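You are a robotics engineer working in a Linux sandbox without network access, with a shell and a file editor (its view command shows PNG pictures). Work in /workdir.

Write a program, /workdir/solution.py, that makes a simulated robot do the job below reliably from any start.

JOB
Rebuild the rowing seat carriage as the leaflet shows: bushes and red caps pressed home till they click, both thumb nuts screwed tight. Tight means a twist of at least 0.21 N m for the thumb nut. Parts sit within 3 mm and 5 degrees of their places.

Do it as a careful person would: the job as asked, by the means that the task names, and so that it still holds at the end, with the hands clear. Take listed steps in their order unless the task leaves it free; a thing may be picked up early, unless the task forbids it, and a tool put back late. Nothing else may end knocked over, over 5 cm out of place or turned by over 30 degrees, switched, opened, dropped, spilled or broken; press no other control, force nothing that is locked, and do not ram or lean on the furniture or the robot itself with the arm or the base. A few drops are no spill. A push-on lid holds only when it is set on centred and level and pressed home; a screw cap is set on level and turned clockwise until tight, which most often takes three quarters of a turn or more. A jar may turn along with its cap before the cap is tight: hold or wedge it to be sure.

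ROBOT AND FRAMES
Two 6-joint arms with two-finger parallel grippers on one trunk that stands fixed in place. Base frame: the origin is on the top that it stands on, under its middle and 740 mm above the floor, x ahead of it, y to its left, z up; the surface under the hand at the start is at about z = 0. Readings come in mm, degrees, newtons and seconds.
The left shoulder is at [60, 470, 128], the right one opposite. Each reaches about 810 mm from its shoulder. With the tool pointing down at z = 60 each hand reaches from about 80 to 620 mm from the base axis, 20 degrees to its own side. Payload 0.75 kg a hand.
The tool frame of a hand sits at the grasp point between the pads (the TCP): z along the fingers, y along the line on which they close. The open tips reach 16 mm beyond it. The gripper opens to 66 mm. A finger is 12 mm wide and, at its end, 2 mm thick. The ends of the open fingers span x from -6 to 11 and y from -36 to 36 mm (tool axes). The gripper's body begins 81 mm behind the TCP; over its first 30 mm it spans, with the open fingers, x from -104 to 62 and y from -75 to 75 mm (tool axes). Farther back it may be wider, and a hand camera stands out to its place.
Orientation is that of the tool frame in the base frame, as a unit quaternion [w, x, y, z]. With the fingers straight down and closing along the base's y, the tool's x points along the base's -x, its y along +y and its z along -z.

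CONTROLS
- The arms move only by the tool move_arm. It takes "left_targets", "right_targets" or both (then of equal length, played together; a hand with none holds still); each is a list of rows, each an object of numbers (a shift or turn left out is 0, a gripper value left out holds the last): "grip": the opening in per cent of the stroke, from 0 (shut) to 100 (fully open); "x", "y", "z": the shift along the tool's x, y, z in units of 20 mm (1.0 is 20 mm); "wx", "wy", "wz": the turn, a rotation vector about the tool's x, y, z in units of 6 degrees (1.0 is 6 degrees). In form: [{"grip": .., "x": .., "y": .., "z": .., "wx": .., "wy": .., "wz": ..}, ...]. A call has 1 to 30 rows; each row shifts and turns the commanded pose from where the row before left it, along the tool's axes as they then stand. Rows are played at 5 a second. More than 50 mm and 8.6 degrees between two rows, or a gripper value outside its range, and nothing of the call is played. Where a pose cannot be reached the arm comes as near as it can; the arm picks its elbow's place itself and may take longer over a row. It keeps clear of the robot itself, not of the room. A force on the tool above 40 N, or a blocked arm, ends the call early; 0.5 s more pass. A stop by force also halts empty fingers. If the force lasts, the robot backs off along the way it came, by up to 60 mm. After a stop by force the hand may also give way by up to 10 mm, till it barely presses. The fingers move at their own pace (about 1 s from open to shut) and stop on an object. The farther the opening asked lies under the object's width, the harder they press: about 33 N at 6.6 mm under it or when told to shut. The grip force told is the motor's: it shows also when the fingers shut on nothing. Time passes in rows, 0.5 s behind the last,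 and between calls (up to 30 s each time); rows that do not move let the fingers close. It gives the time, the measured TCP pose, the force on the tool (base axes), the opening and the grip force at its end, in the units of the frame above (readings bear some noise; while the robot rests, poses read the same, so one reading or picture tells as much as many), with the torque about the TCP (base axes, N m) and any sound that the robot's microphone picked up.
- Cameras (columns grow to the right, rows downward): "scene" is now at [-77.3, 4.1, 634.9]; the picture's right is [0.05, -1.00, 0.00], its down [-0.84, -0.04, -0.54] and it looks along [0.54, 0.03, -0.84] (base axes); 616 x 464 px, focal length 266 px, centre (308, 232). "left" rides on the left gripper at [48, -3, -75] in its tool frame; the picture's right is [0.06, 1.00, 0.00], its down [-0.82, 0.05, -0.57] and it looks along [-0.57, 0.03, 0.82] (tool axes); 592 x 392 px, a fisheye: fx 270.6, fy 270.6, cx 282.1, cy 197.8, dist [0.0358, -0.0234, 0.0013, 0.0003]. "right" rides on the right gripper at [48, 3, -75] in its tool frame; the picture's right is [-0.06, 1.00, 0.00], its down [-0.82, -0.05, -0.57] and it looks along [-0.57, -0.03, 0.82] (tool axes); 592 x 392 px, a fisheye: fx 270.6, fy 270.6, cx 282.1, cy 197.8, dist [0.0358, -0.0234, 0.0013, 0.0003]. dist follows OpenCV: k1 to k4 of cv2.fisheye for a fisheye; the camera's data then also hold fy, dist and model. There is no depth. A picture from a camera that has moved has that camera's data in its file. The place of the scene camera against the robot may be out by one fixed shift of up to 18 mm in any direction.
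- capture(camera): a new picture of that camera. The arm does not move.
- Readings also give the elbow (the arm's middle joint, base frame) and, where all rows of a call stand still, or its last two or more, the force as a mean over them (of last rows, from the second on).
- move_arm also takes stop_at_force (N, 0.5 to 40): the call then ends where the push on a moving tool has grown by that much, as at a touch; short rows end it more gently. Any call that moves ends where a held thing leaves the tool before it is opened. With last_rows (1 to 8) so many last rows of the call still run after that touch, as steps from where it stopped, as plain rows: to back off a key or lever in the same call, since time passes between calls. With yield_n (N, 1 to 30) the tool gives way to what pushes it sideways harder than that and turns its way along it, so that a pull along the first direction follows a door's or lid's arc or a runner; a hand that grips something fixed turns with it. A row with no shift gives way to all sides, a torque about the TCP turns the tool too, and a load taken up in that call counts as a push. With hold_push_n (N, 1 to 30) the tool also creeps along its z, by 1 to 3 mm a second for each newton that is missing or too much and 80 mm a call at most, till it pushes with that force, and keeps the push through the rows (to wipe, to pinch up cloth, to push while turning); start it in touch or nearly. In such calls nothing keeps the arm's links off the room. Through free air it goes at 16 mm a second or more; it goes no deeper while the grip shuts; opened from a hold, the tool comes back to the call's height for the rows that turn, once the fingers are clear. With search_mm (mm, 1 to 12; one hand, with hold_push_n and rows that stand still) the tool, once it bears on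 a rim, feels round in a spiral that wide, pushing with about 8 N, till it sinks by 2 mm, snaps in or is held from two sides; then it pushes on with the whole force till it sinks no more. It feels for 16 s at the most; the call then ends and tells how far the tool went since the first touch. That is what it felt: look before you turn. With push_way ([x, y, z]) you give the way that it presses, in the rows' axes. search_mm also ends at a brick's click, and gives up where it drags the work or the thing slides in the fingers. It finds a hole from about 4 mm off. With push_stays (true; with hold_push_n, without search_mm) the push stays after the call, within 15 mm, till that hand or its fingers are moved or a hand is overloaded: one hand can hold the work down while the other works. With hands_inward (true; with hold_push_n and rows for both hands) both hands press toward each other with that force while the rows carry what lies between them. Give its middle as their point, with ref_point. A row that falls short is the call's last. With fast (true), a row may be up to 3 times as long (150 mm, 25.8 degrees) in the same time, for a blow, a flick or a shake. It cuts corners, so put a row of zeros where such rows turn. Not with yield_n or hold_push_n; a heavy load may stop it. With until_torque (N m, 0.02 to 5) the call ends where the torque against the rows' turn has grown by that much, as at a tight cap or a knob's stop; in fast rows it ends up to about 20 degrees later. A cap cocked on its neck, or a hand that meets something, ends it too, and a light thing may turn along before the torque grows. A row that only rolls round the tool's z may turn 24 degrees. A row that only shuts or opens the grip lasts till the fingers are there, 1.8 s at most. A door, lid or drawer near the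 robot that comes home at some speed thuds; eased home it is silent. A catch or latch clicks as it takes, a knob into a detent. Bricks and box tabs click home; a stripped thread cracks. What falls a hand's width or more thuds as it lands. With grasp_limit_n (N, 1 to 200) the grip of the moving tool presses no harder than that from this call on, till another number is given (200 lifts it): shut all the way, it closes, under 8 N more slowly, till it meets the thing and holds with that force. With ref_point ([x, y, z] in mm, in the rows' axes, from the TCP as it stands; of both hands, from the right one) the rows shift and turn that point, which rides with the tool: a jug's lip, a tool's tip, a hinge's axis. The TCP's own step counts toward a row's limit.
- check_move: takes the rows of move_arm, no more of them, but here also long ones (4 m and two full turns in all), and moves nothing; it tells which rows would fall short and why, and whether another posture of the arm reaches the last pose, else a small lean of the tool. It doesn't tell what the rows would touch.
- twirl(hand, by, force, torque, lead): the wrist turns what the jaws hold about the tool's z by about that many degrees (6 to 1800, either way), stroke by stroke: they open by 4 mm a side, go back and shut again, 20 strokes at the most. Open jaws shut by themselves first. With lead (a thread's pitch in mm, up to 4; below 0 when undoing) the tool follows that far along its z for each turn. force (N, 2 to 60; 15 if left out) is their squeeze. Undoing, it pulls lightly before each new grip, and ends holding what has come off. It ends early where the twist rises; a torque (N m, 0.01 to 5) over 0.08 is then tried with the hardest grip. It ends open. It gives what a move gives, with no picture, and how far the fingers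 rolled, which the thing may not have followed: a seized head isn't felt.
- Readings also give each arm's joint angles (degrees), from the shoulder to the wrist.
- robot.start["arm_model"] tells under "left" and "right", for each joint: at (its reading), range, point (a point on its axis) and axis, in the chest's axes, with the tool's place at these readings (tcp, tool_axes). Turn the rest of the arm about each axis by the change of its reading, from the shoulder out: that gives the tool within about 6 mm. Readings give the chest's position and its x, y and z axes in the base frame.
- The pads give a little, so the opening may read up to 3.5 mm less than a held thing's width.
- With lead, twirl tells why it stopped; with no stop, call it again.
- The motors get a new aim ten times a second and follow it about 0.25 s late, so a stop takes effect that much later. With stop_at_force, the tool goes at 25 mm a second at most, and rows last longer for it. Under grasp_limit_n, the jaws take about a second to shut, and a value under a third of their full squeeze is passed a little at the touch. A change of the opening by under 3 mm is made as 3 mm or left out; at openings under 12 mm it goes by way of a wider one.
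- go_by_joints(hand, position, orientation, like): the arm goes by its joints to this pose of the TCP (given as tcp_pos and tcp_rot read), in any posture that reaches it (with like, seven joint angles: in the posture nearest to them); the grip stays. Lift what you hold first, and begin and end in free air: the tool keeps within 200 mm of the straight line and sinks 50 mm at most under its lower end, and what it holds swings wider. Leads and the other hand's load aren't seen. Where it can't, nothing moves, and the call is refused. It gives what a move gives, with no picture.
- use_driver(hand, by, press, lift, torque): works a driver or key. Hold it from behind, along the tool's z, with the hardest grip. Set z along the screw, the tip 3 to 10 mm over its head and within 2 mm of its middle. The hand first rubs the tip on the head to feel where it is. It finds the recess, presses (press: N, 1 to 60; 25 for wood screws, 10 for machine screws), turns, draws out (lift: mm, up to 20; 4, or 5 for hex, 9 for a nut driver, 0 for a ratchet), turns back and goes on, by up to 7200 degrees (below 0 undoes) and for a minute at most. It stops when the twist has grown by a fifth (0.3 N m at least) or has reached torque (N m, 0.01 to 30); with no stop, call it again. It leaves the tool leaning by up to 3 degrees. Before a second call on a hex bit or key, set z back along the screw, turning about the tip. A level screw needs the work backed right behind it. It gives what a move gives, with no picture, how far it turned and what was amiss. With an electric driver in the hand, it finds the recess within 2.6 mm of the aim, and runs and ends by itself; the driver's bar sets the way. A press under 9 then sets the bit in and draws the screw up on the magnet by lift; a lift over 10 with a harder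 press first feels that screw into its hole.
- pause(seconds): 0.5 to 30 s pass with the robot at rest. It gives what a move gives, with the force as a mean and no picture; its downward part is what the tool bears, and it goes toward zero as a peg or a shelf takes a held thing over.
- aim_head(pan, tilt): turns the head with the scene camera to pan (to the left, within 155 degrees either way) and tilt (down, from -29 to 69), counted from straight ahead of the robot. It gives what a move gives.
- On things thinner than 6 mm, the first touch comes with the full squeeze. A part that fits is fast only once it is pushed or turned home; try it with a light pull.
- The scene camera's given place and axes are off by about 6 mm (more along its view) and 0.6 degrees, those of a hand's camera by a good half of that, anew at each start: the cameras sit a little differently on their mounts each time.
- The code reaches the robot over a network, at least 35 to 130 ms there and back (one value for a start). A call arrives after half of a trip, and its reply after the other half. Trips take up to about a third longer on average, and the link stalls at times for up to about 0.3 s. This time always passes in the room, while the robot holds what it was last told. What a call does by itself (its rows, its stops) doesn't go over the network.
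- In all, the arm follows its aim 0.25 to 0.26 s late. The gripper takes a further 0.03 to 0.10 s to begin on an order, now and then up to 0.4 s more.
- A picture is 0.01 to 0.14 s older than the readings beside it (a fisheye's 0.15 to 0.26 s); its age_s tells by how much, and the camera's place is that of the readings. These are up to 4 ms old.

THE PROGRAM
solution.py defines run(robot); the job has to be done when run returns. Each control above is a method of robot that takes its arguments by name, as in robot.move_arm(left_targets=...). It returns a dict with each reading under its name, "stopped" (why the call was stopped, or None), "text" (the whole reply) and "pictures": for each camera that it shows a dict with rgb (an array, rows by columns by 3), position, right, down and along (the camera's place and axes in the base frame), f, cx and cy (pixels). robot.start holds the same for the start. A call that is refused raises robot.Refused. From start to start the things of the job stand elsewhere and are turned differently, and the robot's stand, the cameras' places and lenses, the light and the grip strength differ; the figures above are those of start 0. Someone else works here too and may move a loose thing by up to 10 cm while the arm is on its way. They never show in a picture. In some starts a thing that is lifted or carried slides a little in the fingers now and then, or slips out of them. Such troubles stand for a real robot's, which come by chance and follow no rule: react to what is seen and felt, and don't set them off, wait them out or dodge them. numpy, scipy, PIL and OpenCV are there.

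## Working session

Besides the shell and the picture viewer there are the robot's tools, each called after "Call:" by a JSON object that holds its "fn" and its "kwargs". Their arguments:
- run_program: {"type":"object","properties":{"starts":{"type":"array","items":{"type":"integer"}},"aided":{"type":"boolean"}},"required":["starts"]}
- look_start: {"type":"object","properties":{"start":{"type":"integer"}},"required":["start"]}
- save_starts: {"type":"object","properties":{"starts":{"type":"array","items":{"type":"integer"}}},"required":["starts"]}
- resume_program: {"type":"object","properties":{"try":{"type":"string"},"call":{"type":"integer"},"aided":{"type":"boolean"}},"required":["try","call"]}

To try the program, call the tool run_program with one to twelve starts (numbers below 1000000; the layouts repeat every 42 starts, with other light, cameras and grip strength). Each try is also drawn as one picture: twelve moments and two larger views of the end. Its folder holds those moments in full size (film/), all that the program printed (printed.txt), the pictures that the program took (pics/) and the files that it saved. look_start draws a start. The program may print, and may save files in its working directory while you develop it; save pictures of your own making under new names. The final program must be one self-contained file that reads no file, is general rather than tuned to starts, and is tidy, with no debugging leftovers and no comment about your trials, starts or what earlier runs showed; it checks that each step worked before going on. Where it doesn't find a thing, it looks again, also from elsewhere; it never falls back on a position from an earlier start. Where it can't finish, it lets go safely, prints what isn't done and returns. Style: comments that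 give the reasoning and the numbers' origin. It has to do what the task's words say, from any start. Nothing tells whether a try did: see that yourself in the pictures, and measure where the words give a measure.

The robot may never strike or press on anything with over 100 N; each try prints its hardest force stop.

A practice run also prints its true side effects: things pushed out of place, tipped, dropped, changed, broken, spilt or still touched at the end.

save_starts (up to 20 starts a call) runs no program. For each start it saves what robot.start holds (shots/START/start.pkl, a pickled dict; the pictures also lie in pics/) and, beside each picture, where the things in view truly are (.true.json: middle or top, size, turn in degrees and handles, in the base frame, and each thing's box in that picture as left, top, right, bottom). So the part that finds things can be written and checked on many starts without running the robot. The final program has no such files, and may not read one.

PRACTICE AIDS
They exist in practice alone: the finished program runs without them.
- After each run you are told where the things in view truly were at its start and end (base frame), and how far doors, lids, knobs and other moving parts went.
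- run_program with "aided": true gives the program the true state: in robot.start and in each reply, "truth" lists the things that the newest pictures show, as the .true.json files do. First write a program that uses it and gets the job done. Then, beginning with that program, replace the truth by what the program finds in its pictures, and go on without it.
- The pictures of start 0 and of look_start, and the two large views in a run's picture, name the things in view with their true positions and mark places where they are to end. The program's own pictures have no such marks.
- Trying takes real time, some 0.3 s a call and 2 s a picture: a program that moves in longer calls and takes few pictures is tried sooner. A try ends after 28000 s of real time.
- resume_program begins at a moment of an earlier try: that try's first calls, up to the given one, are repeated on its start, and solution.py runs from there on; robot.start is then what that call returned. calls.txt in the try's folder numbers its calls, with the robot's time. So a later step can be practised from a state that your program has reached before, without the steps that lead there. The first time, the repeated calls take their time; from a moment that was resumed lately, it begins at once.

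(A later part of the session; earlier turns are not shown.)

```bash
cd /workdir && cat src/10_base.py src/20_view.py
```

```text
"""Rebuild the rowing seat carriage as its leaflet shows."""
from collections import namedtuple
from functools import cached_property

import cv2
import numpy as np
from scipy.spatial.transform import Rotation

X, Y, Z = np.eye(3)


# ------------------------------------------------------------------ geometry
# Lengths are in mm and angles in degrees. A pose is a 4 x 4 matrix; a step is
# six numbers, a shift and a rotation vector, both in the parent's axes.

def turn(vector):
    return cv2.Rodrigues(np.radians(vector, dtype=float))[0]


def turn_of(axes):
    return np.degrees(cv2.Rodrigues(np.ascontiguousarray(axes))[0].ravel())


def pose(position=(0, 0, 0), axes=np.eye(3)):
    result = np.eye(4)
    result[:3, :3], result[:3, 3] = axes, position
    return result


def invert(place):
    return pose(-place[:3, 3] @ place[:3, :3], place[:3, :3].T)


def carry(place, points):
    return np.asarray(points, float) @ place[:3, :3].T + place[:3, 3]


def nudge(place, step):
    return pose(place[:3, 3] + step[:3], turn(step[3:]) @ place[:3, :3])


def shifted(place, shift):
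    return pose(place[:3, 3] + shift, place[:3, :3])


def step_to(goal, place):
    return np.r_[goal[:3, 3] - place[:3, 3], turn_of(goal[:3, :3] @ place[:3, :3].T)]


def length(vector):
    return np.linalg.norm(vector, axis=-1)


def unit(vector):
    return vector / (length(vector)[..., None] + 1e-12)


def heading(vector):
    return np.degrees(np.arctan2(vector[1], vector[0]))


def wrap(angle):
    return (angle + 180) % 360 - 180


def ramp(value, zero, one):
    return np.clip((value - zero) / (one - zero), 0, 1)


def spokes(count):
    """Level unit vectors, evenly spread round the circle."""
    angle = np.arange(count) * 2 * np.pi / count
    return np.c_[np.cos(angle), np.sin(angle), 0 * angle]


def slopes(place_of, state):
    """How the pose place_of(state) changes with each entry of the state."""
    here = place_of(state)
    return np.array([step_to(place_of(state + d), here) for d in 0.05 * np.eye(len(state))]).T / 0.05


class Trouble(Exception):
    """A step cannot be done as things stand."""


# ------------------------------------------------------------------ pictures

class View:
    """A picture, its lens, and the best known pose of the camera that took it."""

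    def __init__(self, picture):
        self.rgb = picture["rgb"].astype(np.float32)
        axes = np.array([picture["right"], picture["down"], picture["along"]]).T
        self.pose = pose(picture["position"], Rotation.from_matrix(axes).as_matrix())
        self.focal = np.array([picture["f"], picture.get("fy", picture["f"])])
        self.centre = np.array([picture["cx"], picture["cy"]]) - 0.5
        self.dist = picture.get("dist")
        # Where the room is seen. A fisheye's picture ends 305 px from its middle.
        height, width = self.rgb.shape[:2]
        self.usable = np.ones((height, width), np.float32)
        if self.dist is not None:
            rows, columns = np.mgrid[:height, :width]
            self.usable[np.hypot(columns - self.centre[0], rows - self.centre[1]) > 290] = 0

    def pixels(self, points):
        """Project points that are given in the camera's axes."""
        if self.dist is None:
            return points[..., :2] / np.maximum(points[..., 2:], 1) * self.focal + self.centre
        radius = length(points[..., :2]) + 1e-9
        angle = np.minimum(np.arctan2(radius, points[..., 2]), 1.6)
        return points[..., :2] * (angle * self._bend(angle) / radius)[..., None] * self.focal + self.centre

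    def _bend(self, angle):
        square, (k1, k2, k3, k4) = angle * angle, self.dist
        return 1 + square * (k1 + square * (k2 + square * (k3 + square * k4)))

    def project(self, points):
        return self.pixels(carry(invert(self.pose), points))

    def rays(self, pixels):
        flat = (np.asarray(pixels, float) - self.centre) / self.focal
        radius = length(flat)[..., None] + 1e-9
        angle = np.arctan(radius) if self.dist is None else radius
        for _ in range(0 if self.dist is None else 6):
            angle = radius / self._bend(angle)
        return np.concatenate([flat * np.sin(angle) / radius, np.cos(angle)], -1) @ self.pose[:3, :3].T

    def on_level(self, pixels, height):
        """Where the pixels' rays meet a level plane; far away if they never do."""
        rays, eye = self.rays(pixels), self.pose[:3, 3]
        return eye + rays * (max(eye[2] - height, 1) / np.maximum(-rays[..., 2:], 0.02))

    def cover(self, pixels, margin=3):
        """Mark the convex hull of these pixels as hidden."""
        hull = cv2.convexHull(np.clip(pixels, -3000, 3000).round().astype(np.int32))
        cv2.fillConvexPoly(self.usable, hull, 0)
        cv2.polylines(self.usable, [hull], True, 0, 2 * margin)

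    @cached_property
    def tones(self):
        """Redness, yellowness and lightness, as log ratios to the table nearby.

        The table is the light wood that fills most of each picture. Measuring
        against it takes out the camera's colour cast and the patches of sun.
        """
        red, green, blue = cv2.split(np.log(cv2.GaussianBlur(self.rgb, (0, 0), 0.6) + 8))
        tones = np.dstack([red - green, green - blue, (red + green + blue) / 3])
        wood = (abs(tones[..., 0] - 0.12) < 0.17) & (abs(tones[..., 1] - 0.28) < 0.18) & (tones[..., 2] > 4.2)
        wood &= self.usable > 0
        usual = np.median(tones[wood], axis=0) if wood.sum() > 500 else np.array([0.12, 0.25, 5.0])
        table = (table_misfit(tones - usual) < 0.7) & (self.usable > 0)
        small = cv2.resize(np.dstack([(tones - usual) * table[..., None], table]).astype(np.float32),
                           None, fx=0.25, fy=0.25, interpolation=cv2.INTER_AREA)
        wide = cv2.GaussianBlur(small, (0, 0), 10)
        near = cv2.GaussianBlur(small, (0, 0), 2.5) + 0.1 * wide
        local = np.dstack([wide[..., :2] / (wide[..., 3:] + 0.02), near[..., 2] / (near[..., 3] + 0.002)])
        return (tones - usual - cv2.resize(local, tones.shape[1::-1])).astype(np.float32)

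    @cached_property
    def table(self):
        """From 0 to 1, how much each pixel looks like the bare table."""
        return ramp(table_misfit(self.tones), 1.2, 0.8) * self.usable


def table_misfit(tones):
    """Under 1 for the table's tones. Sunlight warms the wood as it lightens it, and shade cools it."""
    red, yellow, light = np.moveaxis(tones, -1, 0)
    sun = np.clip(light, -0.4, 0.6)
    red, yellow = (tone - np.clip(tone, np.minimum(0.1 * sun, 0), np.maximum(0.16 * sun, 0)) for tone in (red, yellow))
    return np.maximum.reduce([abs(red) / 0.08, abs(yellow) / 0.15, abs(red + yellow) / 0.16, abs(light) / 1.1])


def sample(image, pixels):
    """Bilinear samples of an image; zero outside it."""
    flat = pixels.reshape(-1, 2).astype(np.float32)
    block = np.resize(flat, (len(flat) // 512 + 1, 512, 2))
    values = cv2.remap(image, block, None, cv2.INTER_LINEAR)
    return values.reshape((-1,) + image.shape[2:])[:len(flat)].reshape(pixels.shape[:-1] + image.shape[2:])


# ------------------------------------------------------------------ fitting edges

Edges = namedtuple("Edges", "points along outward")
Fit = namedtuple("Fit", "state cov share count")


def straight(start, end, outward, spacing=4.0, trim=2.0):
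    """Points on a straight edge, short of its corners."""
    start, end = np.array(start, float), np.array(end, float)
    span, along = length(end - start), unit(end - start)
    points = start + np.linspace(trim, span - trim, max(int(span / spacing), 3))[:, None] * along
    return Edges(points, np.tile(along, (len(points), 1)), np.tile(outward, (len(points), 1)).astype(float))


def joined(edges):
    return Edges(*map(np.concatenate, zip(*edges)))


def outline(view, place, edges):
    """Pixels and outward normals of edges whose owner has this pose in the camera."""
    pixels, ahead, outside = (view.pixels(carry(place, edges.points + 0.2 * way))
                              for way in (0, edges.along, edges.outward))
    normals = unit((ahead - pixels)[:, ::-1] * [1, -1])
    return pixels, normals * np.where(((outside - pixels) * normals).sum(1) < 0, -1, 1)[:, None]


def any_change(colours):
    """Strength of a colour step of either sign, along profiles sampled every half pixel."""
    return length(colours[:, 3:] - colours[:, :-3]) / np.sqrt(3)


def to_lighter(colours):
    light = colours.mean(-1)
    return light[:, 3:] - light[:, :-3]


def to_wood(colours):
    """A step from grey metal to wood: red less blue, scaled so that the metal reads zero."""
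    inside = colours[:, :3].mean(1) + 1
    warmth = colours[..., 0] - colours[..., 2] * np.median(inside[:, 0] / inside[:, 2])
    return warmth[:, 3:] - warmth[:, :-3]


def find_edges(view, pixels, normals, span, strength_of):
    """Offset of the clearest step within span pixels along each normal, if seen, and if clear."""
    offsets = np.arange(-span - 1.25, span + 1.3, 0.5)
    probes = pixels[:, None] + offsets[:, None] * normals[:, None]
    seen = sample(view.usable, probes).min(1) > 0.9
    if not seen.any():
        return np.zeros(len(pixels)), seen, seen
    strength = np.zeros((len(pixels), len(offsets) - 3))
    strength[seen] = strength_of(sample(view.rgb, probes[seen]))
    middles = offsets[3:] - 0.75
    before, here, after = strength[:, :-2], strength[:, 1:-1], strength[:, 2:]
    peaks = np.where((here >= before) & (here >= after), here, 0)
    best = np.arange(len(pixels)), (peaks * np.exp(-0.5 * (middles[1:-1] / span) ** 2)).argmax(1)
    bend = np.minimum(before[best] - 2 * here[best] + after[best], -1e-6)
    # The grain of the pictures makes steps of up to about 5 grey levels.
    return (middles[best[1] + 1] + 0.25 * np.clip((before[best] - after[best]) / bend, -1, 1),
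            seen, peaks[best] > 6)


def fit_edges(view, edges_of, place_of, mean, cov, spans, strength_of=any_change, state=None):
    """Kalman update of a state from the edges of a thing whose pose in the camera is place_of(state).

    The edges are sought within ever smaller spans. share is the part of the
    count of points in view that end up within 0.8 px of a clear edge.
    """
    state = mean if state is None else state
    for span in spans:
        place = place_of(state)
        edges = edges_of(place)
        pixels, normals = outline(view, place, edges)
        offsets, seen, clear = find_edges(view, pixels, normals, span, strength_of)
        if clear.sum() < 6:
            return Fit(mean, cov, 0.0, int(seen.sum()))
        moves = np.array([((view.pixels(carry(nudge(place, d), edges.points)) - pixels) * normals).sum(1) / 0.05
                          for d in 0.05 * np.eye(6)] + [np.ones(len(pixels))]).T
        # The seventh unknown: blur and shading make a whole outline look up to 0.25 px larger or smaller.
        chain = np.vstack([slopes(place_of, state), 0 * state])
        spread, back = chain @ cov @ chain.T + np.diag([0] * 6 + [0.25 ** 2]), chain @ (mean - state)
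        misses = offsets
        for _ in range(5):
            # Neighbouring points err alike, so all together count as 16 readings good to 0.25 px.
            weights = clear / (1 + (misses / (0.3 * span)) ** 2) ** 2 * min(16 / clear.sum(), 0.3) / 0.25 ** 2
            information = moves.T @ (moves * weights[:, None])
            blend = np.linalg.inv(np.eye(7) + information @ spread)
            pull = blend @ moves.T @ (weights * (offsets - moves @ back))
            misses = offsets - moves @ (back + spread @ pull)
        gain = cov @ chain.T
        state = mean + gain @ pull
    cov = cov - gain @ blend @ information @ gain.T
    return Fit(state, (cov + cov.T) / 2, (clear & (abs(misses) < 0.8)).sum() / seen.sum(), int(seen.sum()))


def search_edges(view, edges, place_of, mean, cov, inside, reaches=(7, 5, 3, 2)):
    """A start for fit_edges: the likely state in which the image 'inside' falls most across the edges."""
    random = np.random.default_rng(0)
    place, chain = place_of(mean), slopes(place_of, mean)
    spread = chain @ cov @ chain.T + 1e-6 * np.eye(6)
    edges = Edges(*(part[::max(len(part) // 60, 1)] for part in edges))
    best, scatter = np.zeros(6), 1.5 * spread
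    for reach in reaches:
        normals = outline(view, nudge(place, best), edges)[1]
        steps = np.vstack([best, random.multivariate_normal(best, scatter, 2500)])
        axes = Rotation.from_rotvec(steps[:, 3:], degrees=True).as_matrix() @ place[:3, :3]
        pixels = view.pixels(edges.points @ axes.transpose(0, 2, 1) + place[:3, 3] + steps[:, None, :3])
        soft = cv2.GaussianBlur(inside, (0, 0), 0.35 * reach)
        inner, outer = pixels - reach * normals, pixels + reach * normals
        score = ((sample(soft, inner) - sample(soft, outer))
                 * sample(view.usable, inner) * sample(view.usable, outer)).mean(1)
        good = steps[np.argsort(-score)[:15]]
        best, scatter = good[0], (good - good[0]).T @ (good - good[0]) / len(good) + 0.002 * spread
    return mean + cov @ chain.T @ np.linalg.solve(spread, best)
```

```bash
cd /workdir && cat src/30_arm.py
```

```text
# ------------------------------------------------------------------ the gripper

STROKE = 66.0
TIP = 16.4      # the fingertips' reach beyond the TCP
PAD_X = 2.5     # the middle of a fingertip's width, along the tool's x

# Sections through a finger, measured in the hand cameras' pictures: z, the span in x,
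# and how far its inner and outer face lie outside half the opening.
FINGER = np.array([[TIP, -2, 8, 0, 2.5], [-25, -17, 18, 4, 20], [-44, -25, 26, 6, 27],
                   [-58, -27, 25, 7, 28], [-81, -22, 22, 7, 28]])


def finger_corners(width, side):
    return np.array([[x, side * (width / 2 + y), z]
                     for z, *spans in FINGER for x in spans[:2] for y in spans[2:]])


def gripper_points(width):
    """Points on the fingers and the gripper's body, dense enough that no pin fits between them."""
    points = []
    for z in np.arange(TIP, -81, -7.5):
        x0, x1, inner, outer = (np.interp(-z, -FINGER[:, 0], FINGER[:, column]) for column in range(1, 5))
        points += [[x, side * (width / 2 + y), z] for side in (-1, 1)
                   for x in np.linspace(x0, x1, int((x1 - x0) / 13) + 2)
                   for y in np.linspace(inner, outer, int((outer - inner) / 13) + 2)]
    # The rail, the two cameras and the wrist.
    for xs, ys, zs in (((-22, 0, 22), np.linspace(-75, 75, 7), (-81, -111)), ((38, 62), (-15, 15), (-68, -100)),
                       ((-104, -80, -55), (-35, 0, 35), (-92, -135)), ((-40, 40), (-40, 40), (-160, -220))):
        points += [[x, y, z] for x in xs for y in ys for z in zs]
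    return np.array(points, float)


def leaning(yaw, tilt=0.0):
    """Tool axes for fingers that point down, tilted toward the heading yaw, and close across it."""
    return turn(Z * yaw) @ turn(Y * (180 - tilt))


def finger_edges(width):
    """The sharp edges of both fingers that stand out against the table in the hand's camera."""
    edges = []
    for side in (-1, 1):
        near, far, root, back, knuckle = (
            [x, side * (width / 2 + y), z] for x, y, z in
            [(7.69, -0.1, 16.44), (-1.94, -0.14, 16.44), (-24.95, 6.27, -46.7),
             (7.69, 2.32, 16.44), (14.81, 17.33, -18.8)])
        edges += [straight(near, far, -side * Y, 1.8), straight(far, root, -side * Y),
                  straight(back, knuckle, X + side * Y, 2.8)]
    return joined(edges)


def nominal_mount(hand):
    """Pose of a hand's camera in the tool frame: the stated one, with its usual decimals."""
    side = 1 if hand == "right" else -1
    axes = np.array([[-0.0597 * side, 0.9982, -0.0002 * side], [-0.8168, -0.0489 * side, -0.5748],
                     [-0.5738, -0.0342 * side, 0.8183]]).T
    return pose([48, 2.9 * side, -74.7], Rotation.from_matrix(axes).as_matrix())


# ------------------------------------------------------------------ the arms

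def read_pose(reading, hand):
    w, x, y, z = reading[hand + "_tcp_rot"]
    return pose(reading[hand + "_tcp_pos"], Rotation.from_quat([x, y, z, w]).as_matrix())


class Chain:
    """Kinematics of one arm, elbow up.

    Its angles: azimuth, the upper arm's lean from the vertical, elbow, forearm
    roll, wrist pitch, tool roll.
    """

    def __init__(self, start, hand):
        model = {key: np.array(value, float) for key, value in start["arm_model"][hand].items()}
        real = model["range"][:, 1] > model["range"][:, 0]
        points, axes = model["point"][real] + start["chest position"], model["axis"][real]
        tcp = model["tcp"] + start["chest position"]
        self.shoulder = points[1]
        self.upper, self.fore, self.hand = length(np.diff([*points[[1, 2, 4]], tcp], axis=0))
        angles = self.angles(pose(tcp, model["tool_axes"].T))
        across = turn(Z * angles[0]) @ Y
        own_axes = [Z, across, across, points[4] - points[2], across, tcp - points[4]]
        signs = np.sign((axes * own_axes).sum(1))
        ends = angles[:, None] + signs[:, None] * (model["range"][real] - model["at"][real, None])
        self.low, self.high = ends.min(1), ends.max(1)
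        # Stay clear of the stretched elbow and the straight wrist, where small moves need large turns.
        self.low[2], self.low[4] = 14, 12

    def links(self, angles):
        """The elbow's and the wrist's place, and the tool's axes."""
        forearm = turn(Z * angles[0]) @ turn(Y * (angles[1] + angles[2]))
        elbow = self.shoulder + self.upper * (forearm @ turn(-Y * angles[2]))[:, 2]
        return (elbow, elbow + self.fore * forearm[:, 2],
                forearm @ turn(Z * angles[3]) @ turn(Y * angles[4]) @ turn(Z * angles[5]))

    def pose(self, angles):
        _, wrist, axes = self.links(angles)
        return pose(wrist + self.hand * axes[:, 2], axes)

    def angles(self, tool):
        """The angles for a pose; out of reach, the arm is stretched toward it."""
        wrist = tool[:3, 3] - self.hand * tool[:3, 2] - self.shoulder
        cosine = (wrist @ wrist - self.upper ** 2 - self.fore ** 2) / (2 * self.upper * self.fore)
        elbow = np.arccos(np.clip(cosine, -1, 1))
        lean = (np.arctan2(length(wrist[:2]), wrist[2])
                - np.arctan2(self.fore * np.sin(elbow), self.upper + self.fore * np.cos(elbow)))
        azimuth, lean, elbow = heading(wrist), np.degrees(lean), np.degrees(elbow)
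        rest = (turn(Z * azimuth) @ turn(Y * (lean + elbow))).T @ tool[:3, :3]
        return np.array([azimuth, lean, elbow, heading(rest[:2, 2]), np.degrees(np.arccos(np.clip(rest[2, 2], -1, 1))),
                         heading([-rest[2, 0], rest[2, 1]])])

    def drawn_in(self, tool):
        """The level shift toward the shoulder that brings a pose within reach."""
        wrist = tool[:3, 3] - self.hand * tool[:3, 2] - self.shoulder
        reach = (self.upper + self.fore) * np.cos(np.radians(self.low[2] / 2 + 2))
        return -unit(wrist * [1, 1, 0]) * max(length(wrist[:2]) - np.sqrt(max(reach ** 2 - wrist[2] ** 2, 0)), 0)

    def slack(self, angles):
        """The least distance of any joint from the end of its range."""
        return np.minimum(angles - self.low, self.high - angles).min()

    def levers(self, angles):
        """The tool's level distance from the shoulder and the elbow, in 500 and 300 mm."""
        upper, fore, hand = np.sin(np.radians(np.cumsum(angles[[1, 2, 4]]))) * [self.upper, self.fore, self.hand]
        return np.array([(upper + fore + hand) / 500, (fore + hand) / 300])


class Belief:
    """One Gaussian belief about the frame's place and about the errors of arms and cameras."""

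    # The spread of each quantity before anything is seen, from the robot's description.
    SHARED = {"frame": [30, 30, 8], "scene": [9, 9, 11, 0.6, 0.6, 0.6]}
    PER_ARM = {"joints": [1.5, 2, 2, 2.5, 2.5, 2.5], "base": [3, 3, 3, 0.2, 0.2, 0], "sag": [0.5, 0.5],
               "play": [0.1] * 6, "mount": [2.7, 2.1, 3.5, 0.3, 0.3, 0.3], "drift": [0.6] * 3 + [0.2] * 3}

    def __init__(self):
        spreads = dict(self.SHARED)
        spreads.update({(hand, name): spread for hand in ("left", "right") for name, spread in self.PER_ARM.items()})
        ends = np.cumsum([len(spread) for spread in spreads.values()])
        self.at = {key: slice(end - len(spread), end) for (key, spread), end in zip(spreads.items(), ends)}
        self.spread = np.concatenate(list(spreads.values())).astype(float)
        self.mean, self.cov = np.zeros(ends[-1]), np.diag(self.spread ** 2)

    def forget(self, key, kept):
        """Let a quantity fade back toward its prior."""
        at = self.at[key]
        self.mean[at] *= kept
        self.cov[at] *= kept
        self.cov[:, at] *= kept
        self.cov[at, at] += np.diag((1 - kept ** 2) * self.spread[at] ** 2)

    def loosen(self, key, spread):
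        self.cov[self.at[key], self.at[key]] += np.diag(np.square(spread))

    def frame(self, state=None):
        x, y, yaw = (self.mean if state is None else state)[self.at["frame"]]
        return pose([x, y, 0], turn(Z * yaw))


class Arm:
    """One arm: where its tool truly is, and how to bring it somewhere despite sag and friction."""

    # A joint comes to rest short of its command by about this much friction, and gravity
    # adds this much at the shoulder and the elbow for each unit of Chain.levers.
    FRICTION = np.array([0.26, 0.5, 0.38, 0.15, 0.08, 0.25])
    SAG = np.array([1.1, 0.48])

    def __init__(self, robot, hand, belief):
        self.robot, self.hand, self.belief = robot, hand, belief
        self.chain, self.mount0 = Chain(robot.start, hand), nominal_mount(hand)
        self.reading = robot.start
        self.angles = self.chain.angles(read_pose(robot.start, hand))
        self.command = read_pose(robot.start, hand)     # the commanded pose, which rows are relative to,
        self.sure = False                               # and whether it is known exactly
        self.way = np.zeros(6)                  # the way in which each joint moved last
        # Each joint's lag as (offset, friction), refined from where its moves end.
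        self.lag = np.c_[np.zeros(6), self.FRICTION]
        self.lag_cov = np.array([np.diag([0.15 ** 2, (0.3 * band) ** 2]) for band in self.FRICTION])

    @property
    def width(self):
        return self.reading[self.hand + "_width"]

    def tool(self, angles=None, state=None):
        """The tool's true pose when the joints read these angles."""
        angles = self.angles if angles is None else angles
        state = self.belief.mean if state is None else state
        joints, base, sag, play, drift = (state[self.belief.at[self.hand, name]]
                                          for name in ("joints", "base", "sag", "play", "drift"))
        true = angles + joints + play * self.way
        true[1:3] += sag * self.chain.levers(angles)
        foot = pose(self.chain.shoulder)
        return nudge(nudge(foot, base) @ invert(foot) @ self.chain.pose(true), drift)

    def mount(self, state=None):
        return nudge(self.mount0, (self.belief.mean if state is None else state)[self.belief.at[self.hand, "mount"]])

    def camera(self, state=None):
        return self.tool(state=state) @ self.mount(state)

    def solve(self, goal):
        """The joint readings at which the tool truly has this pose."""
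        angles = self.chain.angles(goal)
        for _ in range(4):
            angles = self.chain.angles(goal @ invert(self.tool(angles)) @ self.chain.pose(angles))
        return angles

    def note(self, reading):
        angles = self.chain.angles(read_pose(reading, self.hand))
        change = angles - self.angles
        # What the model leaves unexplained changes over some 20 degrees of the large joints.
        self.belief.forget((self.hand, "drift"), 0.97 * np.exp(-length(change / [20, 20, 20, 40, 40, 90])))
        self.reading, self.angles = reading, angles
        return reading

    def trailing(self, angles):
        """How far the joints come to rest beyond their commands."""
        lag = self.lag[:, 0] - self.way * self.lag[:, 1]
        lag[1:3] += self.SAG * self.chain.levers(angles)
        return lag

    def jump(self, angles):
        """Go by the joints, which also makes the commanded pose known."""
        self.way = np.where(abs(angles - self.angles) > 0.7, np.sign(angles - self.angles), 0)
        goal = self.chain.pose(angles - self.trailing(angles))
        x, y, z, w = Rotation.from_matrix(goal[:3, :3]).as_quat()
        self.note(self.robot.go_by_joints(hand=self.hand, position=goal[:3, 3].tolist(), orientation=[w, x, y, z]))
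        self.command, self.sure = goal, True

    def rows_to(self, goal):
        """Rows that take the command to this pose; a row may hold 50 mm and 8.6 degrees."""
        step = step_to(goal, self.command)
        count = int(max(length(step[:3]) / 49, length(step[3:]) / 8.4)) + 1
        rows = []
        for _ in range(count):
            own = (step.reshape(2, 3) / count) @ self.command[:3, :3] / [[20], [6]]
            rows.append(dict(zip(("x", "y", "z", "wx", "wy", "wz"), own.ravel().tolist())))
            self.command = nudge(self.command, step / count)
        return rows

    def play(self, rows, **options):
        """Send rows, 30 at a time; True if all were played."""
        for first in range(0, len(rows), 30):
            self.note(self.robot.move_arm(**{self.hand + "_targets": rows[first:first + 30]}, **options))
            if self.reading["stopped"] or "hold_push_n" in options:
                # After a stop the robot takes the measured pose for its command.
                self.command, self.sure = read_pose(self.reading, self.hand), False
            if self.reading["stopped"]:
                return False
        return True

    def follow(self, path, opening=None, free=True, **options):
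        """Move the joints through these readings, one a row, and let them settle."""
        rows, at, run = [], self.angles, np.zeros(6)
        aim = self.chain.angles(self.command)
        for angles in path:
            moves = abs(angles - at) > 0.04
            way = np.where(moves, np.sign(angles - at), self.way)
            run = np.where(way == self.way, run, 0) + abs(angles - at) * moves
            self.way, at = way, np.where(moves, angles, at)
            aim = np.where(moves, at - self.trailing(at), aim)
            rows += self.rows_to(self.chain.pose(aim))
        rows.append({})
        if opening is not None:
            rows[0]["grip"] = float(np.clip(100 * opening / STROKE, 0, 100))
        played = self.play(rows, **options)
        if played and free and self.sure:
            for joint in np.flatnonzero(run > 1):
                effect = np.array([1, -self.way[joint]])
                gain = self.lag_cov[joint] @ effect
                gain /= effect @ gain + (0.05 + 0.25 * self.FRICTION[joint]) ** 2
                self.lag[joint] += gain * np.clip(self.angles[joint] - at[joint], -0.5, 0.5)
                self.lag_cov[joint] += 0.02 ** 2 * np.diag([1, 0.2]) - np.outer(gain, effect @ self.lag_cov[joint])
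        return played

    def swing(self, stations, **options):
        """Move through joint readings, evenly in between, with a soft start and stop."""
        stations = np.array([self.angles, *stations])
        cost = [0.0]
        for a, b in zip(stations, stations[1:]):
            shift = length(np.diff([self.chain.pose(a + t * (b - a))[:3, 3] for t in (0, 0.5, 1)], axis=0)).sum()
            spin = length(step_to(self.chain.pose(b), self.chain.pose(a))[3:])
            cost.append(cost[-1] + max(shift / 40, spin / 7.5, abs(b - a).max() / 7.5, 1e-3))
        times = np.linspace(0, 1, int(cost[-1]) + 4)[1:]
        done = np.cumsum(np.minimum(np.minimum(np.arange(len(times)), np.arange(len(times))[::-1]) + 0.5, 2))
        path = np.array([np.interp(done / done[-1] * cost[-1], cost, joint) for joint in stations.T]).T
        return self.follow(path, **options)

    def slide(self, goal, pace=15.0, **options):
        """Move the tool straight to a true pose, at most pace mm a row."""
        here = self.tool()
        step = step_to(goal, here)
        count = int(max(length(step[:3]) / pace, length(step[3:]) / 5)) + 2
        done = np.cumsum(np.r_[np.ones(count - 1), 0.4])
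        return self.follow([self.solve(nudge(here, step * t)) for t in done / done[-1]], **options)

    def picture(self):
        """A view from this hand's camera, with the fingers marked as hiding the room."""
        view = View(self.robot.capture(camera=self.hand)["pictures"][self.hand])
        view.pose = self.camera()
        for side in (-1, 1):
            corners = finger_corners(self.width, side)[:-4]
            between = (corners[:, None] + corners[None]) / 2
            pixels = view.pixels(carry(invert(self.mount()), between.reshape(-1, 3)))
            # The fingers' roots and the gripper's body fill the picture's lower corners.
            view.cover(np.vstack([pixels, view.centre + [side * 300, 200], [pixels[pixels[:, 1].argmax(), 0], 400]]))
        return view

    def find_fingers(self, picture):
        """Learn how the camera sits on the hand from the fingers in its picture."""
        view, edges, belief = View(picture), finger_edges(self.width), self.belief

        def place_of(state):
            return invert(self.mount(state))

        dark = -np.log(view.rgb.mean(-1) + 25)
        start = search_edges(view, edges, place_of, belief.mean, belief.cov, dark, (5, 4, 3, 2))
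        fit = fit_edges(view, lambda _: edges, place_of, belief.mean, belief.cov, (4, 3, 2, 1.5), to_lighter, start)
        if fit.share > 0.6:
            belief.mean, belief.cov = fit.state, fit.cov
        return fit.share > 0.6
```

```bash
cd /workdir && cat src/40_things.py src/45_parts.py src/50_room.py
```

```text
# ------------------------------------------------------------------ the frame
# Sizes were measured in close pictures. The frame's axes: origin on the table under
# its middle, x toward the side of the thick axles, y along its length.

DECK = 28.0                                     # top of the frame's plate
DECK_HALF = np.array([59.6, 95.6])              # where grey meets the tray's wood
TRAY_HALF = np.array([73.0, 109.0])
Pin = namedtuple("Pin", "x y radius top")
AXLES = [Pin(13.5, side * 70.0, 6.0, 101.5) for side in (1, -1)]
THIN_PINS = [Pin(-36.5, side * 36.0, 4.0, 104.5) for side in (1, -1)]


def rectangle(half, height):
    corners = np.array([[1, 1], [-1, 1], [-1, -1], [1, -1], [1, 1]]) * half
    return joined([straight([*a, height], [*b, height], [*unit(a + b), 0]) for a, b in zip(corners, corners[1:])])


DECK_EDGES = rectangle(DECK_HALF, DECK)

# The part of the table that the arms can reach, as a grid of 4 mm cells.
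CELL = 4.0
CORNER = np.array([-120.0, -640.0])
GROUND = np.stack(np.meshgrid(*map(np.arange, CORNER, [760, 640], [CELL] * 2), [0.0], indexing="ij"), -1)[:, :, 0]


def greyness(view):
    return ramp(-view.tones[..., :2].sum(-1), 0.12, 0.3)


def brownness(view):
    return ramp(view.tones[..., 0], 0.04, 0.14) * ramp(view.tones[..., 1], -0.1, 0)


def best_rectangle(layers, yaws):
    """Place and yaw of the best match of (map, half size, rim only, weight) layers on the grid."""
    offsets = np.stack(np.mgrid[-35:36, -35:36], -1) * CELL
    best = -np.inf, None, None
    for yaw in yaws:
        local, score = abs(offsets @ turn(Z * yaw)[:2, :2]), 0
        for image, half, rim, weight in layers:
            inside = (half - local).min(-1)
            kernel = ((inside > 0) & (inside < (rim or np.inf))).astype(np.float32)
            score = score + weight * cv2.filter2D(image, -1, kernel / kernel.sum(), borderType=cv2.BORDER_CONSTANT)
        cell = np.unravel_index(score.argmax(), score.shape)
        if score[cell] > best[0]:
            best = score[cell], GROUND[cell][:2], yaw
    return best


def spot_frame(view):
    """Rough place and yaw of the frame: a grey plate in a brown rim. None if there is none."""
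    pixels = view.project(GROUND + Z * DECK)
    grey, brown = sample(greyness(view), pixels), sample(brownness(view), pixels)
    score, place, yaw = best_rectangle([(grey, DECK_HALF, 0, 1), (brown - grey, TRAY_HALF, 13, 1)], range(-90, 90, 6))
    return np.r_[place, yaw] if score > 1.0 else None


# ------------------------------------------------------------------ the round parts

class Kind:
    """A kind of round part. Its axes: origin in the middle of its underside, z up its bore.

    profile lists (radius, height) from the underside, up the outside and in over the top.
    flutes is the depth of the eight hollows round a knob.
    """

    def __init__(self, name, tint, profile, flutes=0.0):
        self.name, self.tint, self.profile, self.flutes = name, tint, np.array(profile, float), flutes
        self.radius, self.height = self.profile.max(0)
        hollow = flutes * abs(np.sin(np.arange(48) * np.pi / 6)) ** 1.5 * (self.profile[:, :1] > 10)
        self.mesh = (self.profile[:, :1] - hollow)[..., None] * spokes(48) + self.profile[:, None, 1:] * Z
        self.round_way = np.roll(self.mesh, -1, 1) - self.mesh
        self.rims = self.mesh + self.round_way / 2
        self.normals = unit(np.cross(self.round_way[1:] + self.round_way[:-1], np.diff(self.rims, axis=0)))

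    def contains(self, points):
        """Whether points lie in the part, its bore counted as solid."""
        outer = self.profile[:self.profile[:, 1].argmax() + 1]
        radius = np.interp(points[..., 2], outer[:, 1], outer[:, 0] - self.flutes, 0, 0)
        return (length(points[..., :2]) < radius - 0.2) & (points[..., 2] < self.height - 1.2)

    def edges(self, place):
        """The outline and the dark mouth of the bore, for a camera in which the part has this pose."""
        eye = invert(place)[:3, 3]
        facing = ((eye - self.rims[:-1]) * self.normals).sum(-1) > 0
        folds = facing[:-1] != facing[1:]
        if self.profile[-1, 0] > 0:
            folds[-1] = facing[-2]
        found = [Edges(self.rims[1:-1][folds], unit(self.round_way[1:-1][folds]),
                       (self.normals[:-1] + self.normals[1:])[folds])]
        for i, j in np.argwhere((facing != np.roll(facing, 1, 1)) & (np.diff(self.profile[:, 1]) > 3)[:, None]):
            found.append(straight(self.mesh[i, j], self.mesh[i + 1, j],
                                  self.normals[i, j] + self.normals[i, j - 1], 2.5, 1))
        edges = joined(found)
        toward = edges.points[:, None] + np.geomspace(1, 70, 14)[:, None] * unit(eye - edges.points)[:, None]
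        return Edges(*(part[~self.contains(toward).any(1)] for part in edges))


def mouth(bore, height):
    return [(bore + 0.8, height), (bore, height - 0.8), (bore, height - 2)]


def tube(outer, bore, height, chamfer=0.8):
    return [(bore, 0), (outer - chamfer, 0), (outer, chamfer), (outer, height - chamfer),
            (outer - chamfer, height), *mouth(bore, height)]


RING = Kind("spacer ring", "black", tube(11, 6.5, 8))
SEAT_ROLLER = Kind("seat roller", "white", [(6.5, 0), (22, 0), (23, 1), (23, 5), (21.5, 14), (21.2, 25), (21.5, 36),
                                            (23, 45), (23, 49), (22, 50), *mouth(9, 50)])
BUSH = Kind("bronze bush", "bronze", [(6.5, 0), (8.2, 0), (9, 0.8), (9, 12), (13.3, 12.01), (14, 12.7), (14, 15.3),
                                      (13.3, 16), *mouth(6.5, 16)])
GUIDE_ROLLER = Kind("guide roller", "blue", tube(15.5, 4.5, 22, 1))
SLEEVE = Kind("spacer sleeve", "black", tube(8, 4.5, 40))
NUT = Kind("thumb nut", "black", [(4, 0), (7, 0), (7, 13), (15, 13.01), (15, 25), (0, 25)], flutes=1.4)
CAP = Kind("push cap", "red", [(4, 0), (9, 0), (9, 13.5), (6.5, 16), (0, 16)])
KINDS = [RING, SEAT_ROLLER, BUSH, GUIDE_ROLLER, SLEEVE, NUT, CAP]


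def likeness(view, tint):
    """From 0 to 1, how much each pixel has a part's colour."""
    red, yellow, light = cv2.split(view.tones)
    warm = red + yellow
    if tint == "blue":
        return ramp(-warm, 0.55, 0.95)
    if tint == "red":
        return ramp(red, 0.2, 0.45) * ramp(red - yellow, 0.2, 0.45)
    if tint == "bronze":
        return ramp(yellow + 0.3 * np.clip(-light, 0, 1), 0.2, 0.45) * ramp(yellow - red, -0.15, 0)
    if tint == "white":
        return ramp(0.2 * light - warm, 0.1, 0.25) * ramp(light, -0.55, -0.2) * ramp(-warm, 1.0, 0.8)
    return ramp(-light - 0.6 * np.clip(warm, -0.5, 0.5), 0.35, 0.75) * ramp(abs(warm + 0.15), 0.75, 0.55)


def match(view, like, kind, middles, axis=Z):
    """How well a part would fit the picture at each of these places: its colour within, and not without."""
    sight = middles - view.pose[:3, 3]
    # The margin is a pixel, or the change in size that 8 mm of error in range would make.
    margin = np.maximum(1.1 * length(sight) / view.focal[0], 1 + 8 * kind.radius / length(sight) / 2)[:, None, None]
    across = unit(np.cross(sight, axis + 1e-3 * X))
    ways = (spokes(14)[:, :1] * across[:, None] + spokes(14)[:, 1:2] * np.cross(across, unit(sight))[:, None])
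    along = ways @ axis
    radial = ways - along[..., None] * axis
    profile = kind.profile - [0, kind.height / 2]
    extreme = profile[(length(radial)[..., None] * profile[:, 0] + along[..., None] * profile[:, 1]).argmax(-1)]
    rim = extreme[..., :1] * unit(radial) + extreme[..., 1:] * axis
    rim, ways = (np.hstack([a, (a + np.roll(a, 1, 1)) / 2]) for a in (rim, ways))
    inner, outer, around = (view.project(middles[:, None] + rim + k * margin * ways) for k in (-1, 1, 3))
    seen = sample(view.usable, inner) * sample(view.usable, outer)
    contrast = ((sample(like, inner) - sample(like, outer)) * seen).sum(1) / np.maximum(seen.sum(1), 20)
    # Parts stand on the table; their drawings in the leaflet and the things in the rack do not.
    return contrast * ramp(sample(view.table, around).mean(1), 0, 0.4)


def spot(view, kind, ground, least=0.35):
    """Places of standing parts of this kind among the ground points, as (score, place), best first."""
    like = likeness(view, kind.tint)
    top = Z * kind.height / 2
    rough = cv2.dilate(like * view.usable, np.ones((3, 3)))
    probes = view.project(ground[:, None] + 1.6 * top + 0.7 * kind.radius * spokes(4))
    ground = ground[sample(rough, probes).mean(1) > 0.5]
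    if not len(ground):
        return []
    scores = np.concatenate([match(view, like, kind, chunk + top)
                             for chunk in np.array_split(ground, len(ground) // 2000 + 1)])
    fine = np.stack(np.meshgrid(*[np.arange(-3, 3.1, 0.75)] * 2, [0]), -1).reshape(-1, 3)
    found = []
    while scores.max() > 0.5 * least and len(found) < 8:
        near = ground[scores.argmax()] + fine
        refined = match(view, like, kind, near + top)
        found.append((refined.max(), near[refined.argmax()]))
        scores[length(ground - found[-1][1]) < 1.2 * kind.radius + 8] = -1
    return sorted((item for item in found if item[0] > least), key=lambda item: -item[0])


def fit_part(view, eye, kind, place, spread, spans=(3, 2, 1.5), search=False):
    """Refine a part's pose, uncertain by this spread of steps, for a camera at the pose eye. Gives pose and Fit."""
    def place_of(step):
        return invert(eye) @ nudge(place, step)

    mean, cov = np.zeros(6), np.diag(np.square(spread, dtype=float))
    start = mean
    if search:
        start = search_edges(view, kind.edges(place_of(mean)), place_of, mean, cov, likeness(view, kind.tint))
    # A knob's flutes repeat every 45 degrees, so it is tried at three turns.
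    fit = max((fit_edges(view, kind.edges, place_of, mean, cov, spans, state=start + np.r_[0, 0, 0, yaw * place[:3, 2]])
               for yaw in ((0, -15, 15) if kind.flutes else (0,))), key=lambda fit: fit.share)
    return nudge(place, fit.state), fit


# ------------------------------------------------------------------ what stands where

class Part:
    def __init__(self, kind, place, score=1.0):
        self.kind, self.place, self.score = kind, place, score

    @property
    def middle(self):
        return carry(self.place, Z * self.kind.height / 2)


def box_distance(points, low, high):
    beyond = np.maximum(low - points, points - high)
    return length(np.maximum(beyond, 0)) + np.minimum(beyond.max(-1), 0)


def post_distance(points, radius, height):
    beyond = np.stack([length(points[..., :2]) - radius, np.maximum(points[..., 2] - height, -points[..., 2])], -1)
    return length(np.maximum(beyond, 0)) + np.minimum(beyond.max(-1), 0)


def box_corners(low, high):
    return np.array(np.meshgrid(*zip(low, high))).reshape(3, -1).T


class Room:
    """The loose parts, the work so far, and a map of how high anything else on the table may be."""

    LEVEL = 5.0
    CEILING = 300.0

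    def __init__(self, belief):
        self.belief = belief
        self.loose = []         # Parts, in the base's axes
        self.fitted = []        # Parts, in the frame's axes
        self.plate = None       # the side plate's pose while it is not in the hand
        self.heights = np.full(GROUND.shape[:2], self.CEILING)
        self.field = None

    def boxes(self):
        found = [(self.belief.frame(), np.r_[-TRAY_HALF, 0], np.r_[TRAY_HALF, DECK])]
        return found + [(self.plate, *box) for box in PLATE_BOXES if self.plate is not None]

    def posts(self, skip=None):
        frame = self.belief.frame()
        return ([(frame @ pose([pin.x, pin.y, 0]), pin.radius, pin.top) for pin in AXLES + THIN_PINS if pin is not skip]
                + [(frame @ part.place, part.kind.radius, part.kind.height) for part in self.fitted]
                + [(part.place, part.kind.radius, part.kind.height) for part in self.loose if part is not skip])

    def carve(self, view, doubt, reach=np.inf):
        """Lower the map wherever this view sees the table through the air above a cell.

        doubt is how far, in pixels, the view's aim may be off.
        """
        table = (cv2.GaussianBlur(view.table, (0, 0), 0.8) > 0.4).astype(np.uint8)
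        if self.field is None:
            self.clear_beyond_table(view, table)
        # What has a model of its own is not mapped.
        shapes = [carry(place, box_corners(low, high)) for place, low, high in self.boxes()]
        shapes += [carry(place, np.vstack([radius * spokes(10), radius * spokes(10) + height * Z]))
                   for place, radius, height in self.posts()]
        for points in shapes:
            if (carry(invert(view.pose), points)[:, 2] > 0).all():
                hull = cv2.convexHull(view.project((points[:, None] + points) / 2).reshape(-1, 2).astype(np.int32))
                cv2.fillConvexPoly(table, hull, 1)
                cv2.polylines(table, [hull], True, 1, 2 * doubt + 4)
        table = cv2.morphologyEx(table, cv2.MORPH_CLOSE, np.ones((3, 3)))
        table = cv2.erode(table * view.usable, cv2.getStructuringElement(cv2.MORPH_ELLIPSE, (2 * doubt + 1,) * 2))
        cells = np.nonzero((self.heights > 0) & (length(GROUND - view.pose[:3, 3]) < reach))
        points, heights = GROUND[cells], self.heights[cells]
        for level in np.arange(0, min(self.CEILING, view.pose[2, 3] - 20), self.LEVEL):
            open_cells = np.flatnonzero(heights > level)
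            if len(open_cells):
                heights[open_cells[sample(table, view.project(points[open_cells] + Z * level)) > 0.5]] = level
        self.heights[cells] = heights
        layers = [np.full(self.heights.shape, 99, np.float32)]
        for level in np.arange(0, self.CEILING + 1, self.LEVEL):
            free = (self.heights <= level).astype(np.uint8)
            outside, inside = (np.minimum(cv2.distanceTransform(mask, cv2.DIST_L2, 3), 25) for mask in (free, 1 - free))
            aside = CELL * (outside - inside)
            layers.append(np.minimum(np.clip(aside, -20, 99), np.maximum(layers[-1], -self.LEVEL) + self.LEVEL))
        self.field = np.array(layers[1:])

    def clear_beyond_table(self, view, table):
        """The floor and the wall are no obstacles, though they do not look like the table."""
        top = cv2.morphologyEx((sample(table, view.project(GROUND)) > 0).astype(np.uint8), cv2.MORPH_OPEN, np.ones((7, 7)))
        cv2.fillConvexPoly(top, cv2.convexHull(cv2.findNonZero(top)), 1)
        self.top = cv2.erode(top, np.ones((11, 11)), borderValue=1) > 0
        self.heights[~self.top] = 0

    def clearance(self, points, skip=None):
        """Distance of each point from everything but the table, up to 40 mm."""
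        cells = np.clip(((points[..., :2] - CORNER) / CELL).round().astype(int), 0, np.array(GROUND.shape[:2]) - 1)
        levels = np.clip(points[..., 2] // self.LEVEL, 0, len(self.field) - 1).astype(int)
        least = np.minimum(self.field[levels, cells[..., 0], cells[..., 1]], 40)
        low, high = points.reshape(-1, 3).min(0), points.reshape(-1, 3).max(0)
        for place, *corners in self.boxes():
            least = np.minimum(least, box_distance(carry(invert(place), points), *corners))
        for place, radius, height in self.posts(skip):
            if box_distance(place[:3, 3], low, high) < 40 + radius + height:
                least = np.minimum(least, post_distance(carry(invert(place), points), radius, height))
        return least

    def notice(self, view, reach=np.inf):
        """Bring the list of loose parts up to date with what this view shows."""
        eye, frame = view.pose[:3, 3], invert(self.belief.frame())
        ground = GROUND[length(GROUND - eye) < reach]
        ground = ground[(abs(carry(frame, ground)[:, :2]) > TRAY_HALF - 4).any(1)]
        found = sorted((Part(kind, pose(place), score) for kind in KINDS for score, place in spot(view, kind, ground)),
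                       key=lambda part: -part.score)
        seen = []
        for part in found:
            if all(length(part.middle[:2] - other.middle[:2]) > part.kind.radius + other.kind.radius for other in seen):
                seen.append(part)

        def still_possible(part):
            if any(length(part.middle[:2] - other.middle[:2]) < (30 if part.kind is other.kind else 18) for other in seen):
                return False
            around = part.middle + (part.kind.radius + 12) * spokes(8)
            return length(part.middle - eye) > reach - 30 or sample(view.usable, view.project(around)).min() < 0.5

        # There are two parts of each kind; any further match is something else.
        known = sorted(seen + [part for part in self.loose if still_possible(part)], key=lambda part: -part.score)
        self.loose = [part for kind in KINDS for part in [part for part in known if part.kind is kind][:self.spare(kind)]]

    def spare(self, kind):
        return 2 - sum(part.kind is kind for part in self.fitted)


PLATE_BOXES = [(np.array([-59.0, -95, 0]), np.array([59.0, 95, 3])), (np.array([56.0, -95, 0]), np.array([59.0, 95, 22]))]
```

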